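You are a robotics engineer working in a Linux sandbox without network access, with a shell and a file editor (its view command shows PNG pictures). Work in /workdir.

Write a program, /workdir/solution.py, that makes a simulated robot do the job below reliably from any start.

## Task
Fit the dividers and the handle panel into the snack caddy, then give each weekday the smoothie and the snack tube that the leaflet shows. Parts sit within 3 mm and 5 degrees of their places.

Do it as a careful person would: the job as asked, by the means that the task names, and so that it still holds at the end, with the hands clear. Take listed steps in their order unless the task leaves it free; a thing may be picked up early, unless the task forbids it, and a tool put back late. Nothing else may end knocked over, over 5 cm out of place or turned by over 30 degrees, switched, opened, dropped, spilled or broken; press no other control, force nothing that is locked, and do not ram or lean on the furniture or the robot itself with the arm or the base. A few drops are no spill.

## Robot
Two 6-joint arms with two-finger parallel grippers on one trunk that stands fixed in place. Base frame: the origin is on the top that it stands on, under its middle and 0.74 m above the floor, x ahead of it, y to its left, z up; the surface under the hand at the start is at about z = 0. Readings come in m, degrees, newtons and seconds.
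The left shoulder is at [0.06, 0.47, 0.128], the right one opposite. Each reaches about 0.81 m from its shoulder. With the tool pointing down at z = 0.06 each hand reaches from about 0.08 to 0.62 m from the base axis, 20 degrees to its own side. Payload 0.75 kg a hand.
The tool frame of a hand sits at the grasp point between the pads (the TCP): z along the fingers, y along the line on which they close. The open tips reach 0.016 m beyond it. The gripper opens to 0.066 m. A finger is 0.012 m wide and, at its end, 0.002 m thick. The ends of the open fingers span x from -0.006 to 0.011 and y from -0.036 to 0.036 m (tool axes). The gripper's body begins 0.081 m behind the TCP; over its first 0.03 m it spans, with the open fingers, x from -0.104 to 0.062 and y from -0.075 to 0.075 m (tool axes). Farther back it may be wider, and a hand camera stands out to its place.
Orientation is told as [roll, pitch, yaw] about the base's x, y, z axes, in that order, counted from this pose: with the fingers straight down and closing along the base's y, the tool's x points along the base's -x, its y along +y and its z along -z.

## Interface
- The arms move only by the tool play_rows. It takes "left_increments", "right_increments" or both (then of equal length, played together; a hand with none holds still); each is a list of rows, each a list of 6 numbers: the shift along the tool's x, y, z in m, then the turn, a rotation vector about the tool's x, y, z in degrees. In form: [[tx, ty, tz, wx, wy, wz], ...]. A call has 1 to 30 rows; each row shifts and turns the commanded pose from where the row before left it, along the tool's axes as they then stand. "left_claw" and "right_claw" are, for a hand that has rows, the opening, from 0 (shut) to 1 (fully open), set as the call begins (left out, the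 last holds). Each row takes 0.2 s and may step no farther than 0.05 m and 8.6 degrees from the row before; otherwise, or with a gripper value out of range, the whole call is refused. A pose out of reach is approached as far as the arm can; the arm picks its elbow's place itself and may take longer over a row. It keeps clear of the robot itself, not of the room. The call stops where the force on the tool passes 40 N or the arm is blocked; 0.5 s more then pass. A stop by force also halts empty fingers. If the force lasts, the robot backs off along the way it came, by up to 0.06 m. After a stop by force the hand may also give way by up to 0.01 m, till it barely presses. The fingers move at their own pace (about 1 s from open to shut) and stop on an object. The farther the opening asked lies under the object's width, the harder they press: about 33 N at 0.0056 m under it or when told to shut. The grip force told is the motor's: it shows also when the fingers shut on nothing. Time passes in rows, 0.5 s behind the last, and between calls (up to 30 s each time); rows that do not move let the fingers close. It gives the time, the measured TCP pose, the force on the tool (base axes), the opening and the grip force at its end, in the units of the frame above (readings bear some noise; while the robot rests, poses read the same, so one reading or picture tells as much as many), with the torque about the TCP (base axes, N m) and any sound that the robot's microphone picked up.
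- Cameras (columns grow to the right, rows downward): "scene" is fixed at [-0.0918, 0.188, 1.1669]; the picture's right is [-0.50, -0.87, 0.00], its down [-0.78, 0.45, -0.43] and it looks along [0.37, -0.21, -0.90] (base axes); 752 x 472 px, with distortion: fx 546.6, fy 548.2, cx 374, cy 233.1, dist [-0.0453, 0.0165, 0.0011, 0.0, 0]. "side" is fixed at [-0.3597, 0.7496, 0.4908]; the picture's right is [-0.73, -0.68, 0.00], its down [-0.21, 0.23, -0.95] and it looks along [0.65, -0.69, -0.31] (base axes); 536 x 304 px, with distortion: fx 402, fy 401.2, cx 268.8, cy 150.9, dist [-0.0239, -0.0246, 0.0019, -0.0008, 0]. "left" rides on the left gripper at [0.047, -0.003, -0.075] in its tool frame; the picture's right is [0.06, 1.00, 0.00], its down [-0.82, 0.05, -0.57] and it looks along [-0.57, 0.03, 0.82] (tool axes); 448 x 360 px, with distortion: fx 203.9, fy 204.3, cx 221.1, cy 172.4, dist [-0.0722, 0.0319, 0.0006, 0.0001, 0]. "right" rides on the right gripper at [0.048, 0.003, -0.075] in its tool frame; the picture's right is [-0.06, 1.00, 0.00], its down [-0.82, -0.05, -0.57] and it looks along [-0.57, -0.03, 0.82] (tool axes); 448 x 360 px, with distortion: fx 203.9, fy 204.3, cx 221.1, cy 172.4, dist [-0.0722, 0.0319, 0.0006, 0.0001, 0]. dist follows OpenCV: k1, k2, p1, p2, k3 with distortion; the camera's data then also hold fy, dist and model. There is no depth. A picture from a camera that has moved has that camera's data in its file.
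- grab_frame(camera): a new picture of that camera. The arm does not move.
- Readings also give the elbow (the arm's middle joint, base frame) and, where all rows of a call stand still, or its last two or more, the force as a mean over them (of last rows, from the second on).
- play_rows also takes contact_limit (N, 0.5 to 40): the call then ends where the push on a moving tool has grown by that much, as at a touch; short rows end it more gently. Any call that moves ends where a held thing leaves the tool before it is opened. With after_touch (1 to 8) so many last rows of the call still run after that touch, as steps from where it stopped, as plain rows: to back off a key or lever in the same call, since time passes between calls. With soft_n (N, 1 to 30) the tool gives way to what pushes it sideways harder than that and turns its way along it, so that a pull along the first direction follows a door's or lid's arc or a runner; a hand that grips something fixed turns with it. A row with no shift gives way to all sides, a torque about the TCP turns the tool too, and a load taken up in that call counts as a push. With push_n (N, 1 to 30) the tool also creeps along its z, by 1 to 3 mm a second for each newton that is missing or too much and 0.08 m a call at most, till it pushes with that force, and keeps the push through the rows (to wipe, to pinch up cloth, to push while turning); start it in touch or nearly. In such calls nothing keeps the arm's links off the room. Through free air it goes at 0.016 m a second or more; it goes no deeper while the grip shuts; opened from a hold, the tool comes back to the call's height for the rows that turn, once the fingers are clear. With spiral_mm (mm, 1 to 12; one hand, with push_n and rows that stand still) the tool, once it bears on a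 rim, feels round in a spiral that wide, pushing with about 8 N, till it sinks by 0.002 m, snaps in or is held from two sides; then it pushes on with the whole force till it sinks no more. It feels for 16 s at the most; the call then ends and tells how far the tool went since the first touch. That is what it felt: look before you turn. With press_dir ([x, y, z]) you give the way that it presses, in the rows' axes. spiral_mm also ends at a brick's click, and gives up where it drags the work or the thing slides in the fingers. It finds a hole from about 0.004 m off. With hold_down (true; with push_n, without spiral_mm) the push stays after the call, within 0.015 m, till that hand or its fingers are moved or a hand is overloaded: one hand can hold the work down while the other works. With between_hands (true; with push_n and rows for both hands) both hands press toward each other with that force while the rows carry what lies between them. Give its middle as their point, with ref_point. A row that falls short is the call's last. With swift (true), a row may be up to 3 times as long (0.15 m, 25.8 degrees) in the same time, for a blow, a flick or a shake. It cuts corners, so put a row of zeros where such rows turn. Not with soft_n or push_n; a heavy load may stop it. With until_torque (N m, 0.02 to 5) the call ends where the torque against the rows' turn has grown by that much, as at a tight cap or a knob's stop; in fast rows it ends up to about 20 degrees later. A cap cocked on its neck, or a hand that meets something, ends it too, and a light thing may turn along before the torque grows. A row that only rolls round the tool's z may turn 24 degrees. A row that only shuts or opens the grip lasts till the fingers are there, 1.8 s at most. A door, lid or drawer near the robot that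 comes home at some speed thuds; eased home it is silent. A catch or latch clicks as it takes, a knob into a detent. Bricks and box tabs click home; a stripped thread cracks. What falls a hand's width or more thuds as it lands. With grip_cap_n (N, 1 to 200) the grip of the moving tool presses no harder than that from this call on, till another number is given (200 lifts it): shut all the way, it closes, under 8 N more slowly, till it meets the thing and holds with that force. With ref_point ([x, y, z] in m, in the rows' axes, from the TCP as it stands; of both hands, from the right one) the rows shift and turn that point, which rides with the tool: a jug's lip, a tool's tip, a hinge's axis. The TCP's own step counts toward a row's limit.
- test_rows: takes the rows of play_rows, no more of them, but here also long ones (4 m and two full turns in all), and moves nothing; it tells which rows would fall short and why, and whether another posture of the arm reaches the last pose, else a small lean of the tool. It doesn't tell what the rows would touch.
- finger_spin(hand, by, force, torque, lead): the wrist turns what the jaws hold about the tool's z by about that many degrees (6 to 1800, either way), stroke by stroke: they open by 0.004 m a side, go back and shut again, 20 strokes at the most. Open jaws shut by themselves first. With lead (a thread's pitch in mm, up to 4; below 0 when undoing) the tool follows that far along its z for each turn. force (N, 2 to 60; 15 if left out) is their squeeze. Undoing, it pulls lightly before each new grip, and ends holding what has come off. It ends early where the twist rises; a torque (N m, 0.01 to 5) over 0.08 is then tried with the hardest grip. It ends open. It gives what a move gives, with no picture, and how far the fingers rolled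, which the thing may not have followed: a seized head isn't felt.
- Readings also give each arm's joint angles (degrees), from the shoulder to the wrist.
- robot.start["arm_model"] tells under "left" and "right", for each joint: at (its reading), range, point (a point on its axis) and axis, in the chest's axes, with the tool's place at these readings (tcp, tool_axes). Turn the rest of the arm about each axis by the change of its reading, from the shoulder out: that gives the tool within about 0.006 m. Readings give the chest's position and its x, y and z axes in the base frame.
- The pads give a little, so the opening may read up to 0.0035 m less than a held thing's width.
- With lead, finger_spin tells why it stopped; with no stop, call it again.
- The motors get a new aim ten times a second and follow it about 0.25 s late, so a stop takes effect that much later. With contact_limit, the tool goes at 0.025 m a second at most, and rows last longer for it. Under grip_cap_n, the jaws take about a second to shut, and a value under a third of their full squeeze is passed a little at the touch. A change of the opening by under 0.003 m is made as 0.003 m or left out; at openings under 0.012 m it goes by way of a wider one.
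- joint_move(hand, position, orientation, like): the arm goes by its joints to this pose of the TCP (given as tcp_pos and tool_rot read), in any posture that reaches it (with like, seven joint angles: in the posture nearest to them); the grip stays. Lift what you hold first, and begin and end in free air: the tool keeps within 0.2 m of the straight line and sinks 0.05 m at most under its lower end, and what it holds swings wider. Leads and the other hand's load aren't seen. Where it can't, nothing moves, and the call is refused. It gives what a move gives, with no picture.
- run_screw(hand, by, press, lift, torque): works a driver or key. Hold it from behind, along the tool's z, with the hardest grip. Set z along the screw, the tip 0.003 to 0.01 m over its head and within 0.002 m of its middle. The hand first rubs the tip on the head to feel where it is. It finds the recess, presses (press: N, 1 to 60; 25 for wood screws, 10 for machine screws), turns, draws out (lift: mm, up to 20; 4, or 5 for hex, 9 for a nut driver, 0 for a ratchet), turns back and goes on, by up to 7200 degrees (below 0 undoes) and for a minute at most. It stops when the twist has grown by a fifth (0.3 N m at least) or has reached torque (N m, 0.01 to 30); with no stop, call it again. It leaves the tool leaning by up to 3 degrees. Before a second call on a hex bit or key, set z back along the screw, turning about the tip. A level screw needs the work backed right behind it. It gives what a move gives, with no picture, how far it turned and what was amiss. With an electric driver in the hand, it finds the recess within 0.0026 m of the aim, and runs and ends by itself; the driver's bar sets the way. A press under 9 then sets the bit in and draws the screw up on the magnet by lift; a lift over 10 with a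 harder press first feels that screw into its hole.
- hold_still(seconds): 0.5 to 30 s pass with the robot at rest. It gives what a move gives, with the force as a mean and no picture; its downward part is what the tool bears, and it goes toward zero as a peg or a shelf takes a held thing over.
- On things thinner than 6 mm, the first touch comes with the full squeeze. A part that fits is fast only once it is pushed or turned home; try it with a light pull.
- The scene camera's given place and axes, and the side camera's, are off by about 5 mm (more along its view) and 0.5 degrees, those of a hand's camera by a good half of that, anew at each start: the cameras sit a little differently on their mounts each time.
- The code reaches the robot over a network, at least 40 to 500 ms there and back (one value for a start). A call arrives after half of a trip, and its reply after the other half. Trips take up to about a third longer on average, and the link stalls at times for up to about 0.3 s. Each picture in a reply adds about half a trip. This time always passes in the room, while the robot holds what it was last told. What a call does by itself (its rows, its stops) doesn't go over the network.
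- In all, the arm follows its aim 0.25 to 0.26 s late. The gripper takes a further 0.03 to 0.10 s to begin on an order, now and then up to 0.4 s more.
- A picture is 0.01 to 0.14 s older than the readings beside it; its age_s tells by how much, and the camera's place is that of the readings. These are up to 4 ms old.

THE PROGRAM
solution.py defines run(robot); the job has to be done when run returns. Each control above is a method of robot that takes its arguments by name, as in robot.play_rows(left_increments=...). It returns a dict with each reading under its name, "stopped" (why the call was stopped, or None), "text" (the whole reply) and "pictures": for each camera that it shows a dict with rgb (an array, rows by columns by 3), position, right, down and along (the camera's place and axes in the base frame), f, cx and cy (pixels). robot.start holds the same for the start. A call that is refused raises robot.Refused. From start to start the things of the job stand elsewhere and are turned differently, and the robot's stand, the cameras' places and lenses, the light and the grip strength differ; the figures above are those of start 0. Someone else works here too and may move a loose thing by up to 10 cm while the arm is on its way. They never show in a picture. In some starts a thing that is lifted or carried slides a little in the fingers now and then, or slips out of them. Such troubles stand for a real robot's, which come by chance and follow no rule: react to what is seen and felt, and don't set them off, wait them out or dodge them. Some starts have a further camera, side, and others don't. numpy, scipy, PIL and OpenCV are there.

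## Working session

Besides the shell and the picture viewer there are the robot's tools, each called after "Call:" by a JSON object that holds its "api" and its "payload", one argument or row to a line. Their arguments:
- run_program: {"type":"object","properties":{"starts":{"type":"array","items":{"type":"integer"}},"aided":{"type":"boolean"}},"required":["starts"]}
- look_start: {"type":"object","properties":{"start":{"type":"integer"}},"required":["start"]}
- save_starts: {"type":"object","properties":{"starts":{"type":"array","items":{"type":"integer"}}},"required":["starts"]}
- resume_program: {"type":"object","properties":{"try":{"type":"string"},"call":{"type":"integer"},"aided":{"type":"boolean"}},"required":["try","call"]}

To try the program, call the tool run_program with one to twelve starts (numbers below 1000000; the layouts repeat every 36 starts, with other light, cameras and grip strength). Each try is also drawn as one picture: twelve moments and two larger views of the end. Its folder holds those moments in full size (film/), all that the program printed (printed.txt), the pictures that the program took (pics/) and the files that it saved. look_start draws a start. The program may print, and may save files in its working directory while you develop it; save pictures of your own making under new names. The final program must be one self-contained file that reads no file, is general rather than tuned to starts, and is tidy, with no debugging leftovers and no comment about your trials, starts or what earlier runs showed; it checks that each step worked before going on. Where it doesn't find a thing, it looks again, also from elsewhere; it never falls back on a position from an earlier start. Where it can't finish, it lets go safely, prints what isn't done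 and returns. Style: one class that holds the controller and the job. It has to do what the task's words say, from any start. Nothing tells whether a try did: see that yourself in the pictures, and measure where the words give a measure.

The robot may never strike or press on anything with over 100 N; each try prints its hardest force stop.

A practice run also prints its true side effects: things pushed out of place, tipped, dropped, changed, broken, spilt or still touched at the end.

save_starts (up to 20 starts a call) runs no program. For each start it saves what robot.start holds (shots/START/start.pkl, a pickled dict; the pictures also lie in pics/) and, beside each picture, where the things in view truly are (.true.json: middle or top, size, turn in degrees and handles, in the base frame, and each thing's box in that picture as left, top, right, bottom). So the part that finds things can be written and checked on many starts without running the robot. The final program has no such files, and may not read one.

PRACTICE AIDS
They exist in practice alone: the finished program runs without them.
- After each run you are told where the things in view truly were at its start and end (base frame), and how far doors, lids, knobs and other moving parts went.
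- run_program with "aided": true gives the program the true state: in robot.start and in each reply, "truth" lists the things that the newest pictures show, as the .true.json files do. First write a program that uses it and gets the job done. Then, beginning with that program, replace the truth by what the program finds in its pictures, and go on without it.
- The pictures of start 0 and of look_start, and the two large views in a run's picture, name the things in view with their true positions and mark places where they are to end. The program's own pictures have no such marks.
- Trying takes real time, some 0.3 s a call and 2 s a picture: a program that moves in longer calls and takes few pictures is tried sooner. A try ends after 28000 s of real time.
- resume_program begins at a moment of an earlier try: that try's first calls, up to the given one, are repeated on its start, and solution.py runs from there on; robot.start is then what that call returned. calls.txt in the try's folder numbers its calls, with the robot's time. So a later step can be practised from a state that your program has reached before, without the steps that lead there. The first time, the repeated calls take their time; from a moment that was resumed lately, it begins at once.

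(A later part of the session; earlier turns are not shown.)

```bash
cd /workdir && wc -l src/*.py && cat src/50_robot.py
```

```text
  199 src/00_geometry.py
  316 src/10_vision.py
  191 src/20_models.py
   45 src/25_items.py
  159 src/30_scene.py
  405 src/50_robot.py
  172 src/60_parts.py
  162 src/70_filling.py
  108 src/80_job.py
 1757 total


# ---------------------------------------------------------------- the estimate
# One Kalman filter holds how the joints' readings and the cameras' mounts err, where the fixtures stand, and how
# the one thing in focus lies off its noted pose. "slack" is the part of a joint's error that changes as it moves.

HANDS, OTHER = ("left", "right"), {"left": "right", "right": "left"}
FIXTURES = {"table": slab_shape(*TABLE, 0.0), "leaflet": leaflet_shape(), "rack": rack_shape(), "caddy": caddy_shape(),
            "board": slab_shape(*BOARD, BOARD_TOP)}
FOOTPRINTS = {"leaflet": (SHEET[:2], (0, 0.3)), "rack": RACK, "caddy": ((-LENGTH, LENGTH), (-WIDTH, WIDTH))}
SLACK = np.array([0.12, 0.15, 0.15, 0.45, 0.45, 0.5])
ARM_SPREADS = {"": (0.8, 0.8, 0.8, 1.7, 1.7, 2.7), " slack": SLACK, " mount": (0.002, 0.002, 0.004, 0.25, 0.25, 0.25)}
SPREADS = {hand + part: spread for hand in HANDS for part, spread in ARM_SPREADS.items()}
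SPREADS.update({name: (0.05, 0.05, 5) for name in FIXTURES}, table=(0.05, 0.05, 0.3),
               scene=(0.006, 0.006, 0.01, 0.6, 0.6, 0.6), focus=(0.001, 0.001, 0.001, 1, 1, 1))
SCALE = np.concatenate(list(SPREADS.values()))
SLOT = dict(zip(SPREADS, np.split(np.arange(len(SCALE)), np.cumsum([len(s) for s in SPREADS.values()]))))
MODEL_ERROR = np.array([0.0002, 0.0002, 0.0003, 0.12, 0.12, 0.08])
GOOD_SCORE, EMPTY, GENTLE = 0.45, 0.0012, 14


class CaddyJob:
    """Controls both arms and does the job with them."""

    def __init__(self, robot):
        self.robot, self.reading = robot, robot.start
        self.x, self.cov = np.zeros(len(SCALE)), np.diag(SCALE ** 2)
        self.arms = {}
        for hand in HANDS:
            chain = make_chain(robot.start["arm_model"][hand], np.array(robot.start["chest position"]))
            self.arms[hand] = Record(chain=chain, q=solve(chain, self.read_pose(hand)), command=self.read_pose(hand), adrift=True,
                                     mount=inv(self.read_pose(hand)) @ make_camera(robot.start["pictures"][hand]).T,
                                     lead=np.zeros((6, 2)), lead_cov=np.tile(np.diag([0.04, 0.015]), (6, 1, 1)))
        self.scene = make_camera(robot.start["pictures"]["scene"]).T
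        self.parts = [Record(name="divider" if index < 4 else "handle panel", size=DIVIDER if index < 4 else PANEL,
                             shape=divider_shape() if index < 4 else panel_shape(), on="rack", T=place)
                      for index, place in enumerate(RACK_PLACES)]
        self.items, self.found, self.white, self.focus, self.home = [], set(), {}, None, None

    # ------------------------------------------------------------ where things are

    def read_pose(self, hand):
        turn = Rotation.from_euler("xyz", self.reading[hand + "_tool_rot"], degrees=True)
        return pose(self.reading[hand + "_tcp_pos"], turn.as_matrix() @ DOWN)

    def opening(self, hand):
        return max(self.reading[hand + "_opening"], 0.0)

    def joints(self, hand, x=None):
        x = self.x if x is None else x
        return self.arms[hand].q + x[SLOT[hand]] + x[SLOT[hand + " slack"]]

    def frame(self, name, x=None):
        """The pose of a tool ("left"), a camera ("left camera"), a fixture or the base."""
        x = self.x if x is None else x
        owner, _, camera = name.partition(" ")
        if owner in HANDS:
            T = forward(self.arms[owner].chain, self.joints(owner, x))
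            return T @ self.arms[owner].mount @ twist(x[SLOT[owner + " mount"]]) if camera else T
        if owner == "scene":
            return self.scene @ twist(x[SLOT["scene"]])
        return np.eye(4) if owner == "base" else flat_pose(*x[SLOT[owner]])

    def place(self, thing, x=None):
        """A thing's pose T is noted in the frame that it is on."""
        x = self.x if x is None else x
        T = self.frame(thing.on, x) @ thing.T
        return T @ twist(x[SLOT["focus"]]) if thing is self.focus else T

    def attend(self, thing, spread, on=None, T=None):
        """Makes a thing the one in focus, with that spread; it may go with another frame from now on."""
        if self.focus:
            self.focus.T = self.focus.T @ twist(self.x[SLOT["focus"]])
        self.doubt("focus", spread, np.zeros(6))
        self.focus, on = thing, on or thing.on
        thing.T, thing.on = inv(self.frame(on)) @ self.place(thing) if T is None else T, on

    def held(self, hand):
        return next((thing for thing in self.parts + self.items if thing.on == hand), None)

    def doubt(self, name, spread, value=None):
        """Widens a part of the estimate; with a value, it starts afresh from that."""
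        slot = SLOT[name]
        if value is not None:
            self.x[slot], self.cov[slot], self.cov[:, slot] = value, 0, 0
        self.cov[slot, slot] += np.square(spread)

    def loosen(self, spread):
        """The held thing in focus may have slid and turned by that spread about the middle of the pads."""
        T, slot = inv(PADS) @ self.focus.T, SLOT["focus"]
        J = jacobian(lambda v: untwist(inv(T) @ twist(v) @ T), np.zeros(6), spread)
        self.cov[np.ix_(slot, slot)] += J @ J.T

    def things(self, *but):
        """The parts and the items whose places are known."""
        return [thing for thing in self.parts + self.items
                if thing.on in (*self.found, *HANDS, "base") and not any(thing is other for other in but)]

    def outside(self, name, xs, ys, points):
        """How far the points lie outside a rectangle that is given in a fixture's axes; below zero, inside."""
        local = apply(inv(self.frame(name)), np.c_[points[:, :2], np.zeros(len(points))])[:, :2]
        return (abs(local - (np.mean(xs), np.mean(ys))) - (np.ptp(xs) / 2, np.ptp(ys) / 2)).max(1)

    def free_room(self, points, but=None):
        """How far places on the table are from its edge, the robot, the leaflet, the rack and the caddy."""
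        rooms = [np.linalg.norm(points[:, :2] - arm.chain.shoulder[:2], axis=1) - FOOT for arm in self.arms.values()]
        rooms += [self.outside(name, *FOOTPRINTS[name], points) for name in FOOTPRINTS if name in self.found - {but}]
        return np.min([*rooms, np.linalg.norm(points[:, :2], axis=1) - MAST, -self.outside("table", *TABLE, points)], axis=0)

    def ground(self, points):
        """The height on which an item would rest at each place; nan where there can be none."""
        return np.where(self.free_room(points) > 0.008, BOARD_TOP * (self.outside("board", *BOARD, points) < 0), np.nan)

    def obstacles(self, *but):
        """All that a gripper must keep off: points on the things and on the robot, and the walls."""
        clouds = [apply(self.place(thing), edge_points(thing.shape)) for thing in self.things(*but) if thing.on not in HANDS]
        sheet = [(x, -0.006, z) for x in np.linspace(*SHEET[:2], 29) for z in np.linspace(*SHEET[2:], 21)]
        for name, points in (("caddy", edge_points(caddy_shape())), ("leaflet", apply(SHEET_POSE, sheet))):
            if name in self.found and name not in but:
                clouds.append(apply(self.frame(name), points))
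        for z in np.arange(0, 0.45, 0.02):
            clouds.append(ring(MAST if z < 0.03 else 0.03, z))
            clouds += [ring(FOOT if z < 0.03 else 0.06, z, 24) + arm.chain.shoulder * (1, 1, 0) for arm in self.arms.values()]
        x, y, _ = self.x[SLOT["table"]]
        return Record(points=np.vstack(clouds), far_wall=x + TABLE[0][1] - 0.006, right_wall=y + TABLE[1][0] + 0.006)

    # ------------------------------------------------------------ looking

    def snap(self, name):
        """A new picture, with the robot and what it holds as its cover."""
        camera = make_camera(self.robot.grab_frame(camera=name)["pictures"][name])
        camera.name, camera.T = name + " camera", self.frame(name + " camera")
        return camera

    def cover(self, camera, *but):
        """What may hide something in a picture, in the camera's axes."""
        shape, back = new_shape(), inv(self.frame(camera.name))
        for hand, arm in self.arms.items():
            if camera.name.startswith(hand):
                add_shape(shape, gripper_shape(round(self.opening(hand) * 1000), False, 0.0015), back @ self.frame(hand))
            else:
                add_shape(shape, arm_shape(arm.chain, self.joints(hand), self.opening(hand)), back)
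        for thing in self.things(*but):
            add_shape(shape, thing.shape, back @ self.place(thing), edges=False)
        for name in self.found & {"caddy", "leaflet"} - set(filter(lambda other: isinstance(other, str), but)):
            add_shape(shape, FIXTURES[name], back @ self.frame(name), edges=False)
        return shape

    def observe(self, camera, shape, where, cover=None, needed=GOOD_SCORE):
        """Fits a shape, which the estimate x puts at where(x), to a picture; a good fit corrects the estimate."""
        def seen(x):
            return inv(self.frame(camera.name, x)) @ where(x)

        expected = seen(self.x)
        H = jacobian(lambda x: untwist(inv(expected) @ seen(x)), self.x, SCALE) / SCALE
        prior = H @ self.cov @ H.T
        wide = 2 * prior + np.diag((2 * MODEL_ERROR) ** 2)
        shrink = np.minimum(1, np.repeat([0.018, 5.0], 3) / np.sqrt(np.diag(wide)))
        root = np.linalg.cholesky(wide * np.outer(shrink, shrink))
        fit = search([make_sight(camera, shape, lambda z: expected @ twist(root @ z), cover)], np.ones(6))
        if fit.score < needed or fit.support < 12:
            return None
        vague = np.linalg.inv(np.linalg.inv(fit.cov) - 0.999 * np.eye(6))
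        noise = 3 * root @ vague @ root.T + np.diag(MODEL_ERROR ** 2)
        gain = self.cov @ H.T @ np.linalg.inv(prior + noise)
        self.x = self.x + gain @ root @ vague @ np.linalg.solve(fit.cov, fit.x)
        keep = np.eye(len(SCALE)) - gain @ H
        self.cov = keep @ self.cov @ keep.T + gain @ noise @ gain.T
        camera.T = self.frame(camera.name)
        return fit

    def assembly(self, name, camera):
        """A fixture's shape with the parts that stand in it, and what may hide them."""
        shape, own = add_shape(new_shape(), FIXTURES[name], np.eye(4)), [part for part in self.parts if part.on == name]
        for part in own:
            add_shape(shape, part.shape, part.T)
        return shape, self.cover(camera, name, *own)

    def look_at(self, name, camera):
        shape, cover = self.assembly(name, camera)
        return self.observe(camera, shape, lambda x: self.frame(name, x), cover)

    def find(self, name, camera):
        """Searches the whole picture for a fixture."""
        shape, cover = self.assembly(name, camera)
        spread, turns = (0.005, 0.005, 2.0), 180 if name in ("caddy", "board") else 360
        if name == "table":
            places, spread = [(0.33, 0.0, 0.0)], (0.05, 0.05, 0.6)
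        elif name == "leaflet":
            places, spread = leaflet_places(camera, cover, self.frame("table")[0, 3] + TABLE[0][1]), (0.008, 0.025, 2.0)
        else:
            level = {"rack": BOARD_TOP + DIVIDER.height, "caddy": RIM, "board": BOARD_TOP}[name]
            places = likely_places(camera, shape, level, cover, lambda points: self.free_room(points, name) - 0.01 * (name == "board"), turns)
        fit = max((fit_place(camera, shape, place, spread, cover) for place in places), key=lambda fit: fit.merit, default=None)
        if not fit or fit.score < GOOD_SCORE or fit.support < 25:
            return False
        former = self.x[SLOT[name]][2]
        self.doubt(name, SPREADS[name], (*fit.place[:2], 0 if name == "table" else former + wrap(fit.place[2] - former, turns)))
        self.found.add(name)
        self.arms["right"].chain.wall = self.x[SLOT["table"]][1] + TABLE[1][0]
        return bool(self.look_at(name, camera))

    def look_at_focus(self, camera, needed=GOOD_SCORE):
        thing, shape = self.focus, self.focus.shape
        if thing.size in (SMOOTHIE, TUBE):
            shape = round_shape(thing.size, apply(inv(self.place(thing)), camera.T[:3, 3]))
        return self.observe(camera, shape, lambda x: self.place(thing, x), self.cover(camera, thing), needed)

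    def survey(self, camera):
        """Looks for the loose items in a picture and notes their poses; gives those that it has seen."""
        shares, eye, seen = colour_shares(camera.channels - self.white[camera.name]), camera.T[:3, 3], []
        for kind in KINDS:
            loose = [item for item in self.items if item.name == kind and item.on in ("base", None)]
            if not loose:
                continue
            size, cover, offers = loose[0].size, self.cover(camera, *loose), []
            for share, T in item_guesses(camera, shares, kind, size, self.ground, cover, 2 + 2 * len(loose)):
                fit = fit_item(camera, size, T, cover)
                ray = apply(fit.T, (0, 0, size.height / 2)) - eye
                offers.append(Record(worth=min(share, 0.7) + fit.score * min(1, fit.support / 15), T=fit.T, ray=ray))
            while loose and offers:
                worth, item, best = max(((offer.worth - self.surprise(item, offer.T), item, offer)
                                         for offer in offers for item in loose), key=lambda choice: choice[0])
                if worth < 0.75:
                    break
                self.attend(item, np.zeros(6), "base", best.T)
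                seen.append(item)
                loose = [other for other in loose if other is not item]
                offers = [offer for offer in offers if np.linalg.norm(np.cross(offer.ray, best.ray)) > 0.03 * np.linalg.norm(best.ray)]
        return seen

    def surprise(self, item, T):
        """What speaks against finding an item in the pose T: that it was elsewhere, or that it was missed there."""
        missed = sum(apart(T, other) < 0.03 for other in item.missed)
        return 0.15 * missed + (min(3 * apart(T, item.T), 0.22) if item.on else 0.15)

    def lookouts(self, hand, target, azimuths, elevation, distance):
        """Takes a hand's camera to places from which it sees the target clear of the fingers, and gives its pictures."""
        arm, obstacles = self.arms[hand], self.obstacles()
        for azimuth in azimuths:
            view = rot("z", azimuth) @ rot("y", elevation)[:, 0]
            T = tool_pose(np.subtract(target, distance * view), azimuth, 75 - elevation) @ pose(-arm.mount[:3, 3])
            if reach(arm.chain, T) is not None and gripper_gap(T, FULL_OPENING, obstacles) > 0.02:
                self.travel(hand, T, FULL_OPENING)
                yield self.snap(hand)

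    def hand_views(self, hand):
        """A hand's pictures of its side of the table."""
        shoulder = self.arms[hand].chain.shoulder
        for azimuth in np.sign(-shoulder[1]) * np.array([35, 70, 0]):
            yield from self.lookouts(hand, shoulder * (1, 1, 0) + 0.38 * rot("z", azimuth)[:, 0], [azimuth], 68, 0.35)

    def views(self):
        """Pictures of the table from ever more places."""
        for hand in HANDS:
            self.park(hand)
        yield self.snap("scene")
        for hand in ("right", "left"):
            for camera in () if self.held(hand) else self.hand_views(hand):
                yield self.snap("scene")
                yield camera
            self.park(hand)

    def seek(self, name):
        if not any(self.find(name, camera) for camera in self.views()):
            raise RuntimeError(f"the {name} is nowhere to be seen")

    def check(self, name, camera):
        """Takes a closer look at a fixture, which may have been nudged."""
        self.doubt(name, (0.001, 0.001, 0.5))
        if not self.look_at(name, camera):
            raise RuntimeError(f"the {name} is not where it was")

    # ------------------------------------------------------------ moving

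    def take(self, reading):
        """Takes over a new reading; a joint that has moved has a new slack."""
        self.reading = reading
        for hand, arm in self.arms.items():
            q = solve(arm.chain, self.read_pose(hand), arm.q)
            q = np.delete(reading[hand + "_joint angles"], 2) * arm.chain.signs if q is None else q
            keep, slot = np.exp(-abs(q - arm.q) / [10, 10, 10, 3, 3, 3]), SLOT[hand + " slack"]
            self.x[slot] *= keep
            self.cov[slot] *= keep[:, None]
            self.cov[:, slot] *= keep
            self.doubt(hand + " slack", SLACK * np.sqrt(1 - keep ** 2))
            arm.lead_cov += np.diag([0.015, 0.002]) * min(1.0, 0.03 + abs(q - arm.q)[:3].max() / 30)
            arm.q = q

    def anchor(self, hand, T=None):
        """A move by the joints, after which the commanded pose is known exactly."""
        arm = self.arms[hand]
        T = self.read_pose(hand) if T is None else T
        turn = Rotation.from_matrix(T[:3, :3] @ DOWN).as_euler("xyz", degrees=True)
        like = np.insert(solve(arm.chain, T, arm.q) * arm.chain.signs, 2, 0.0)
        self.take(self.robot.joint_move(hand=hand, position=T[:3, 3].tolist(), orientation=turn.tolist(), like=like.tolist()))
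        arm.command, arm.adrift = T, False

    def follow(self, hand, way, opening=None, free=True, **options):
        """Plays a way of true joint angles, leading each joint by its sag and friction.
        In free air, the lead is corrected by how the joints have followed."""
        arm = self.arms[hand]
        error, q, sense, rows = self.joints(hand) - arm.q, arm.q, np.zeros(6), []
        for goal in way:
            moves = abs(goal - error - q) > 0.04
            sense, q = np.where(moves, np.sign(goal - error - q), sense), np.where(moves, goal - error, q)
            sag, band = give(arm.chain, q)
            for aim in between(arm.command, forward(arm.chain, q - sag + arm.lead[:, 0] + sense * (band + arm.lead[:, 1])),
                               0.048, 8.3):
                rows.append(untwist(inv(arm.command) @ aim).tolist())
                arm.command = aim
        rows.append([0.0] * 6)
        if opening is not None:
            options[hand + "_claw"] = float(np.clip(opening / FULL_OPENING, 0, 1))
        for first in range(0, len(rows), 30):
            self.take(self.robot.play_rows(**{hand + "_increments": rows[first:first + 30]}, **options))
            if self.reading["stopped"]:
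                arm.command, arm.adrift = self.read_pose(hand), True
                raise RuntimeError(f"the {hand} arm has stopped: {self.reading['stopped']}")
        if self.held(hand) and self.opening(hand) < EMPTY:
            raise RuntimeError(f"the {self.held(hand).name} has slipped out")
        miss = q - arm.q
        if free and abs(miss).max() > 2:
            arm.adrift = True
        elif free:
            H = np.c_[np.ones(6), sense]
            spread = np.einsum("jab,jb->ja", arm.lead_cov, H)
            gain = spread * (abs(sense) / ((spread * H).sum(1) + 0.012))[:, None]
            arm.lead += gain * miss[:, None]
            arm.lead_cov -= gain[:, :, None] * spread[:, None, :]

    def move(self, hand, T, step=0.015, **options):
        """Straight to the tool pose T."""
        way = straight_way(self.arms[hand].chain, self.joints(hand), T, step)
        self.follow(hand, way[1:] or way, **options)

    def settle(self, hand, T, tolerance=0.0009, tries=3):
        """Goes on correcting till the tool is at T; its height matters less."""
        for _ in range(tries):
            now = self.frame(hand)
            shift, turn = (now - T)[:3, 3] * [1, 1, 0.35], untwist(inv(T) @ now)[3:]
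            if max(np.linalg.norm(shift), np.linalg.norm(turn) * 0.0014) < tolerance:
                break
            self.move(hand, T)

    def grip(self, hand, opening, force=200):
        """Moves the fingers alone; gives the opening at which they come to rest."""
        self.take(self.robot.play_rows(**{hand + "_increments": [[0.0] * 6], hand + "_claw": min(opening / FULL_OPENING, 1.0)},
                                       grip_cap_n=force))
        return self.opening(hand)

    def grasp(self, hand, grip, width, force=200):
        """Shuts the fingers on the thing in focus, in whose axes the tool has the pose grip, and lifts it a little."""
        thing = self.focus
        if not -0.005 < self.grip(hand, 0, force) - width < 0.002 or self.opening(hand) < EMPTY:
            raise RuntimeError(f"the fingers have missed the {thing.name}")
        askew = untwist(inv(self.frame(hand) @ inv(grip)) @ self.place(thing))
        self.attend(thing, np.zeros(6), hand, inv(grip) @ twist(askew * (1, 0, 1, 0, 1, 0)))
        self.loosen((0.0015, 0.0002, 0.0015, 0.3, 1.5, 0.3))
        self.move(hand, raised(self.frame(hand), 0.03), 0.008, free=False)

    def over(self, hand, T, height):
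        """The tool pose that puts the held thing that high over the pose T."""
        return raised(T, height) @ inv(self.place(self.held(hand))) @ self.frame(hand)

    def trace(self, hand, poses, **options):
        """Through tool poses that lie close together, in touch with something."""
        way = [self.joints(hand)]
        for T in poses:
            q = solve(self.arms[hand].chain, T, way[-1])
            way.append(way[-1] if q is None else q)
        self.follow(hand, way[1:], free=False, **options)

    def travel(self, hand, T, opening=None):
        """Up, over everything on the table and down to the tool pose T."""
        arm, obstacles = self.arms[hand], self.obstacles()
        height = 0.27 if self.held(hand) else 0.19
        if reach(arm.chain, T, -3) is None:
            raise RuntimeError(f"a place is out of the {hand} arm's reach")
        down = way_aloft(arm.chain, solve(arm.chain, T), height)[::-1]
        for _ in range(2):
            up = way_aloft(arm.chain, self.joints(hand), height)
            if arm.adrift:
                if len(up) > 1:
                    self.follow(hand, up, free=False)
                self.anchor(hand)
                up = [self.joints(hand)]
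            swing = swung_way(arm.chain, [up[-1], down[0]], height)
            gaps = [gripper_gap(forward(arm.chain, q), FULL_OPENING, obstacles) for q in (up[-1], *swing)]
            if min(gaps) < min(0.012, gaps[0], gaps[-1]):
                middle = solve(arm.chain, self.park_pose(hand))[:5]
                swing = swung_way(arm.chain, [up[-1], np.r_[middle, up[-1][5]], np.r_[middle, down[0][5]], down[0]], height)
            self.follow(hand, up[1:] + swing + down[1:], opening)
            if not arm.adrift:
                return
        raise RuntimeError(f"the {hand} arm does not get to its goal")

    def park_pose(self, hand):
        shoulder = self.arms[hand].chain.shoulder
        return tool_pose((shoulder[0] + 0.24, shoulder[1], 0.3), 0, 10)

    def park(self, hand):
        way = untwist(inv(self.park_pose(hand)) @ self.frame(hand))
        if self.arms[hand].adrift or abs(way[:3]).max() > 0.02 or abs(way[3:]).max() > 10:
            self.travel(hand, self.park_pose(hand))
```

```bash
cd /workdir && cat src/60_parts.py src/80_job.py
```

```text
    # ------------------------------------------------------------ moving the caddy

    def bring_caddy(self, suits):
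        """Slides the caddy, if need be, to the place nearest to its own that suits(place, with a margin or not)."""
        shifts = np.array([(x, y, yaw) for x in np.arange(-10, 6) * 0.015 for y in np.arange(-4, 11) * 0.015
                           for yaw in np.arange(-9, 10) * 10.0])
        places = self.home + shifts[np.argsort(np.linalg.norm(shifts * (1, 1, 0.0015), axis=1))]
        for _ in range(3):
            if suits(self.x[SLOT["caddy"]], False):
                return
            points = np.vstack([self.obstacles("caddy", *self.contents()).points] + [
                apply(self.frame(name), edge_points(FIXTURES[name])) for name in self.found & {"rack", "board"}])
            points = points[points[:, 2] < RIM]
            if not any(self.way_is_free(place, points) and suits(place, True) and self.slide_caddy(place) for place in places):
                break
        raise RuntimeError("the caddy cannot be brought to a suitable place")

    def contents(self):
        return [thing for thing in self.things() if thing.on == "caddy"]

    def way_is_free(self, goal, points):
        gaps = [(abs(apply(inv(flat_pose(*place)), points)[:, :2]) - (LENGTH, WIDTH)).max(1).min()
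                for place in np.linspace(self.x[SLOT["caddy"]], goal, 7)]
        return min(gaps[1:]) > min(gaps[0] - 0.002, 0.008)

    def slide_caddy(self, goal):
        """Pinches a wall and slides the caddy to the goal (x, y, yaw); False if no hand can."""
        stations = [flat_pose(*place) for place in np.linspace(self.x[SLOT["caddy"]], goal, 7)]
        inside, outside = self.obstacles("caddy"), self.obstacles("caddy", *self.contents())
        for grip in wall_grips():
            for hand, arm in self.arms.items():
                way = [reach(arm.chain, T @ grip, 5) for T in (raised(stations[0], 0.05), *stations)]
                if (not self.held(hand) and all(q is not None for q in way) and abs(np.diff(way, axis=0)).max() < 60
                        and gripper_gap(stations[0] @ grip, 0.028, inside) > 0.003
                        and all(gripper_gap(T @ grip, 0.028, outside) > 0.005 for T in stations)):
                    self.drag(hand, grip, goal)
                    return True
        return False

    def drag(self, hand, grip, goal):
        self.park(OTHER[hand])
        self.travel(hand, raised(self.frame("caddy") @ grip, 0.05), 0.028)
        self.check("caddy", self.snap(hand))
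        self.settle(hand, raised(self.frame("caddy") @ grip, 0.035), 0.0015)
        self.move(hand, self.frame("caddy") @ grip)
        if self.grip(hand, 0) < WALL - 0.002:
            raise RuntimeError("the fingers have missed the caddy's wall")
        start = self.x[SLOT["caddy"]]
        count = int(np.linalg.norm((goal - start) / (0.008, 0.008, 3))) + 2
        self.trace(hand, [flat_pose(*place) @ grip for place in np.linspace(start, goal, count)[1:]])
        T = self.frame(hand) @ inv(grip)
        self.doubt("caddy", (0.005, 0.005, 4), (*T[:2, 3], goal[2] + wrap(bearing(T[:, 0]) - goal[2])))
        self.grip(hand, 0.028)
        self.move(hand, raised(self.frame(hand), 0.05))
        self.check("caddy", self.snap(hand))

    # ------------------------------------------------------------ dividers and panel

    def assemble(self):
        for part in self.parts:
            if part.on == "caddy":
                continue
            self.bring_caddy(self.suits_assembly)
            seat = self.free_seats(part)[0]
            grip, seat = self.seat_plan(part, seat, self.frame("caddy"), 3)
            self.post_observer(self.frame("caddy") @ seat)
            if part.on != "left":
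                self.pick_plate(part, grip)
            self.seat_plate(part, seat)

    def free_seats(self, part):
        """The seats that are left for a part, those far from the right hand's camera first."""
        taken = [other.T[0, 3] for other in self.contents()]
        seats = SEATS[4:] if part.size is PANEL else [seat for seat in SEATS[:4] if all(abs(seat[0, 3] - x) > 0.01 for x in taken)]
        return sorted(seats, key=lambda seat: -np.linalg.norm((self.frame("caddy") @ seat)[:3, 3] - self.arms["right"].chain.shoulder))

    def seat_plan(self, part, seat, caddy, room):
        """The best grip, and the seat turned to suit it, with which the left arm reaches a seat; or None."""
        plans = []
        for grip in [part.grip] if part.on == "left" else plate_grips(part.size):
            for turned in (seat, seat @ flat_pose(0, 0, 180)):
                ends = [solve(self.arms["left"].chain, raised(caddy @ turned @ grip, height)) for height in (0, RIM + 0.01)]
                least = min(joint_room(self.arms["left"].chain, q) for q in ends)
                if least > room:
                    plans.append((min(least, 25) - 0.5 * (180 - tilt(grip)), grip, turned))
        return max(plans, key=lambda plan: plan[0])[1:] if plans else None

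    def suits_assembly(self, place, margin):
        """Whether the left arm reaches all seats that are left, and has room there."""
        caddy, tools = flat_pose(*place), []
        for part in [part for part in self.parts if part.on != "caddy"][:1] + self.parts[4:]:
            for seat in self.free_seats(part):
                plan = self.seat_plan(part, seat, caddy, 14 if margin else 4)
                if not plan:
                    return False
                tools.append(caddy @ plan[1] @ plan[0])
        obstacles = self.obstacles("caddy", *self.parts)
        return all(gripper_gap(T, 0.02, obstacles) > (0.008 if margin else 0.002) for T in tools)

    def post_observer(self, seat):
        """Puts the right hand's camera where it sees the face of a plate in that seat."""
        target, normal = seat[:3, 3] + (0, 0, 0.06), bearing(seat[:, 1])
        ahead = bearing(target - self.arms["right"].chain.shoulder)
        azimuths = sorted(ahead + np.arange(-60, 61, 10), key=lambda a: abs(abs(wrap(a - normal, 180)) - 35) + 0.3 * abs(a - ahead))
        for elevation, distance in ((38, 0.3), (50, 0.3)):
            for camera in self.lookouts("right", target, azimuths, elevation, distance):
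                return self.check("caddy", camera)
        raise RuntimeError("there is no room to watch the caddy")

    def pick_plate(self, part, grip):
        chain, obstacles = self.arms["left"].chain, self.obstacles(part)
        turns = [T for T in (self.place(part), self.place(part) @ flat_pose(0, 0, 180)) if reach(chain, T @ grip) is not None]
        if not turns:
            raise RuntimeError(f"a {part.name} is out of reach")
        best = max(turns, key=lambda T: gripper_gap(T @ grip, 0.025, obstacles))
        self.attend(part, np.zeros(6), T=inv(self.frame(part.on)) @ best)
        self.travel("left", raised(self.place(part) @ grip, 0.05), 0.025)
        self.check("rack", self.snap("left"))
        self.settle("left", raised(self.place(part) @ grip, 0.03), 0.002)
        self.check("rack", self.snap("left"))
        self.move("left", self.place(part) @ grip)
        self.settle("left", self.place(part) @ grip, 0.0012)
        part.grip = grip
        self.grasp("left", grip, part.size.thickness)

    def watch(self, hands):
        """Looks at the caddy and at the held thing; gives whether that was seen."""
        self.loosen((0.002, 0.0001, 0.002, 0.1, 3, 0.1))
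        self.doubt("caddy", (0.001, 0.001, 0.5))
        cameras = [self.snap(hand) for hand in hands]
        if not any([self.look_at("caddy", camera) for camera in cameras]):
            raise RuntimeError("the caddy is not where it was")
        return any([self.look_at_focus(camera) for camera in cameras])

    def heights(self, part, seat):
        """How high the two lower corners of a plate are over its seat."""
        corners = [(side * part.size.length, 0, 0) for side in (-1, 1)]
        return apply(inv(self.frame("caddy") @ seat) @ self.place(part), corners)[:, 2]

    def lower_plate(self, part, seat, start, end, rounds, sway):
        """Lowers the held plate over its seat while it circles and twists a little, so that it does not bind."""
        poses = []
        for share in np.linspace(0, 1, 8 * rounds + 1)[1:]:
            angle, size = 2 * np.pi * rounds * share, sway * min(1, 4 * (1 - share))
            wobble = flat_pose(size * np.cos(angle), size * np.sin(angle), np.degrees(size * np.sin(1.5 * angle) / part.size.length))
            poses.append(self.over("left", self.frame("caddy") @ seat @ wobble, start + share * (end - start)))
        self.trace("left", poses)

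    def seat_plate(self, part, seat):
        self.attend(part, np.zeros(6)) if self.focus is not part else None
        self.travel("left", self.over("left", self.frame("caddy") @ seat, DEPTH + 0.014))
        for sway in (0.0005, 0.0012, 0.0018, 0.0024, 0.003):
            for height in (0.005, 0.004):
                self.watch(("right", "left"))
                self.settle("left", self.over("left", self.frame("caddy") @ seat, DEPTH + height))
            self.lower_plate(part, seat, DEPTH + 0.001, DEPTH - 0.009, 2, sway)
            if self.watch(["right"]) and self.heights(part, seat).max() < DEPTH - 0.0045:
                break
            self.move("left", raised(self.frame("left"), 0.014), free=False)
        else:
            raise RuntimeError(f"a {part.name} does not enter its grooves")
        self.move("left", self.over("left", self.frame("caddy") @ seat, -0.002), 0.004, free=False)
        for _ in range(3):
            if self.watch(["right"]) and self.heights(part, seat).max() < 0.0025:
                break
            self.lower_plate(part, seat, self.heights(part, seat).mean(), -0.004, 2, 0.0012)
        else:
            raise RuntimeError(f"a {part.name} does not go down in its grooves")
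        self.attend(part, np.zeros(6), "caddy", seat)
        self.grip("left", 0.02)
        self.move("left", raised(self.frame("left"), 0.05))

    # ------------------------------------------------------------ the job

    def get_ready(self):
        """Learns where the fixtures stand, how the cameras sit and how they see colours."""
        self.find("table", self.snap("scene"))
        for name in FIXTURES:
            self.seek(name)
        self.home = self.x[SLOT["caddy"]].copy()
        for name in ("scene", *HANDS):
            camera = self.snap(name)
            self.white[camera.name] = table_colour(camera, self.cover(camera)) - np.float32(WOOD[0])
            if name in HANDS and not any(self.observe(view, finger_edges(self.opening(name)), lambda x: self.frame(name, x), needed=0.7)
                                         for view in chained([camera], self.hand_views(name))):
                raise RuntimeError(f"the {name} camera does not see its fingers")

    def read_leaflet(self):
        """Reads from the leaflet's picture from above what belongs into each cell, till two views agree."""
        target = apply(self.frame("leaflet"), plan_points(np.zeros(1), np.zeros(1)))[0]
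        ahead, readings = bearing(self.frame("leaflet")[:, 1]), []
        for elevation in (58, 68):
            for camera in self.lookouts("right", target, ahead + np.array([15, 0, 30, -15, 45]), elevation, 0.23):
                kinds = self.look_at("leaflet", camera) and self.read_plan(camera)
                if kinds in readings:
                    sizes = [SMOOTHIE if "smoothie" in kind else TUBE for kind in kinds]
                    self.items = [Record(name=kind, size=size, shape=round_shape(size), cell=cell, on=None, T=np.eye(4),
                                         missed=[], moved=False) for kind, size, cell in zip(kinds, sizes, CELLS)]
                    return
                readings += [kinds] if kinds else []
        raise RuntimeError("the leaflet cannot be read")

    def read_plan(self, camera):
        """The kinds that a picture of the leaflet shows for the cells; None unless each day has a smoothie and a tube."""
        spots = np.array(CELLS)[:, None] + np.vstack([ring(0.004, 0, 6), ring(0.008, 0, 12)])[:, :2]
        colours = pick(camera.channels, project(camera, apply(self.frame("leaflet"), plan_points(spots[..., 0], spots[..., 1]))))
        shares = colour_shares(colours - self.white[camera.name])[..., :len(KINDS)].mean(1)
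        kinds = [list(KINDS)[index] for index in shares.argmax(1)]
        mixed = all(("smoothie" in back) != ("smoothie" in front) for back, front in zip(kinds[:5], kinds[5:]))
        return kinds if mixed and shares.max(1).min() > 0.2 else None

    def find_front(self):
        """Turns the caddy's axes so that the grey weekday strip is on their front."""
        self.look_around()
        for hand in ("right", "left"):
            x, y, yaw = self.x[SLOT["caddy"]]
            ahead = bearing((x, y) - self.arms[hand].chain.shoulder[:2])
            azimuths = sorted(ahead + np.arange(-75, 76, 15), key=lambda a: abs(wrap(a - yaw - 90, 180)) + 0.5 * abs(a - ahead))
            for camera in self.lookouts(hand, (x, y, 0.03), azimuths[:6], 45, 0.28):
                self.doubt("caddy", (0.003, 0.003, 1))
                self.check("caddy", camera)
                side = np.sign(apply(inv(self.frame("caddy")), camera.T[:3, 3])[1])
                greyer = self.strip_contrast(camera, side)
                if greyer is not None and abs(greyer - 0.22) > 0.1:
                    if (greyer > 0.22) == (side > 0):
                        self.x[SLOT["caddy"][2]] += 180
                        self.home[2] += 180
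                    return
            self.park(hand)
        raise RuntimeError("the caddy's weekday strip is not to be seen")

    def strip_contrast(self, camera, side):
        """How much greyer a long wall is at the strip's height than above and below; None if too little of it shows."""
        points = apply(self.frame("caddy"), [[(x, side * (WIDTH + 0.002), z) for x in np.linspace(-0.115, 0.115, 47)]
                                             for z in (0.01, np.mean(STRIP), 0.048)])
        pixels = project(camera, points)
        covered = hidden(self.cover(camera, "caddy"), np.zeros(3), apply(inv(camera.T), points.reshape(-1, 3)))
        shown = (in_picture(camera, pixels) & ~covered.reshape(3, -1)).all(0)
        below, strip, above = pick(camera.channels, pixels)[:, shown, 1:].sum(2)
        tall = np.linalg.norm(pixels[0] - pixels[2], axis=1)[shown]
        return np.median((below + above) / 2 - strip) if shown.sum() > 15 and np.median(tall) > 8 else None

    def return_caddy(self):
        self.bring_caddy(lambda place, margin: np.linalg.norm(place[:2] - self.home[:2]) < (0.025 if margin else 0.035)
                         and abs(place[2] - self.home[2]) < (12 if margin else 20))

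    def recover(self):
        """Frees the hands of what they do not properly hold, takes them out of the way and looks again."""
        for hand in HANDS:
            if self.held(hand) and self.opening(hand) < EMPTY:
                self.held(hand).on = None
            if not self.held(hand):
                self.grip(hand, self.opening(hand) + 0.008)
        for name in ("caddy", "rack"):
            self.seek(name)

    def persist(self, step, tries):
        for attempt in range(tries):
            try:
                if attempt:
                    self.recover()
                return step()
            except (RuntimeError, self.robot.Refused):
                if attempt == tries - 1:
                    raise

    def run(self):
        try:
            for step, tries in ((self.get_ready, 2), (self.read_leaflet, 2), (self.find_front, 3), (self.assemble, 5),
                                (self.return_caddy, 3), (self.fill, 12)):
                self.persist(step, tries)
        except (RuntimeError, self.robot.Refused) as trouble:
            print("Not done:", trouble)
        for hand in HANDS:
            self.park(hand)


def run(robot):
    CaddyJob(robot).run()
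```

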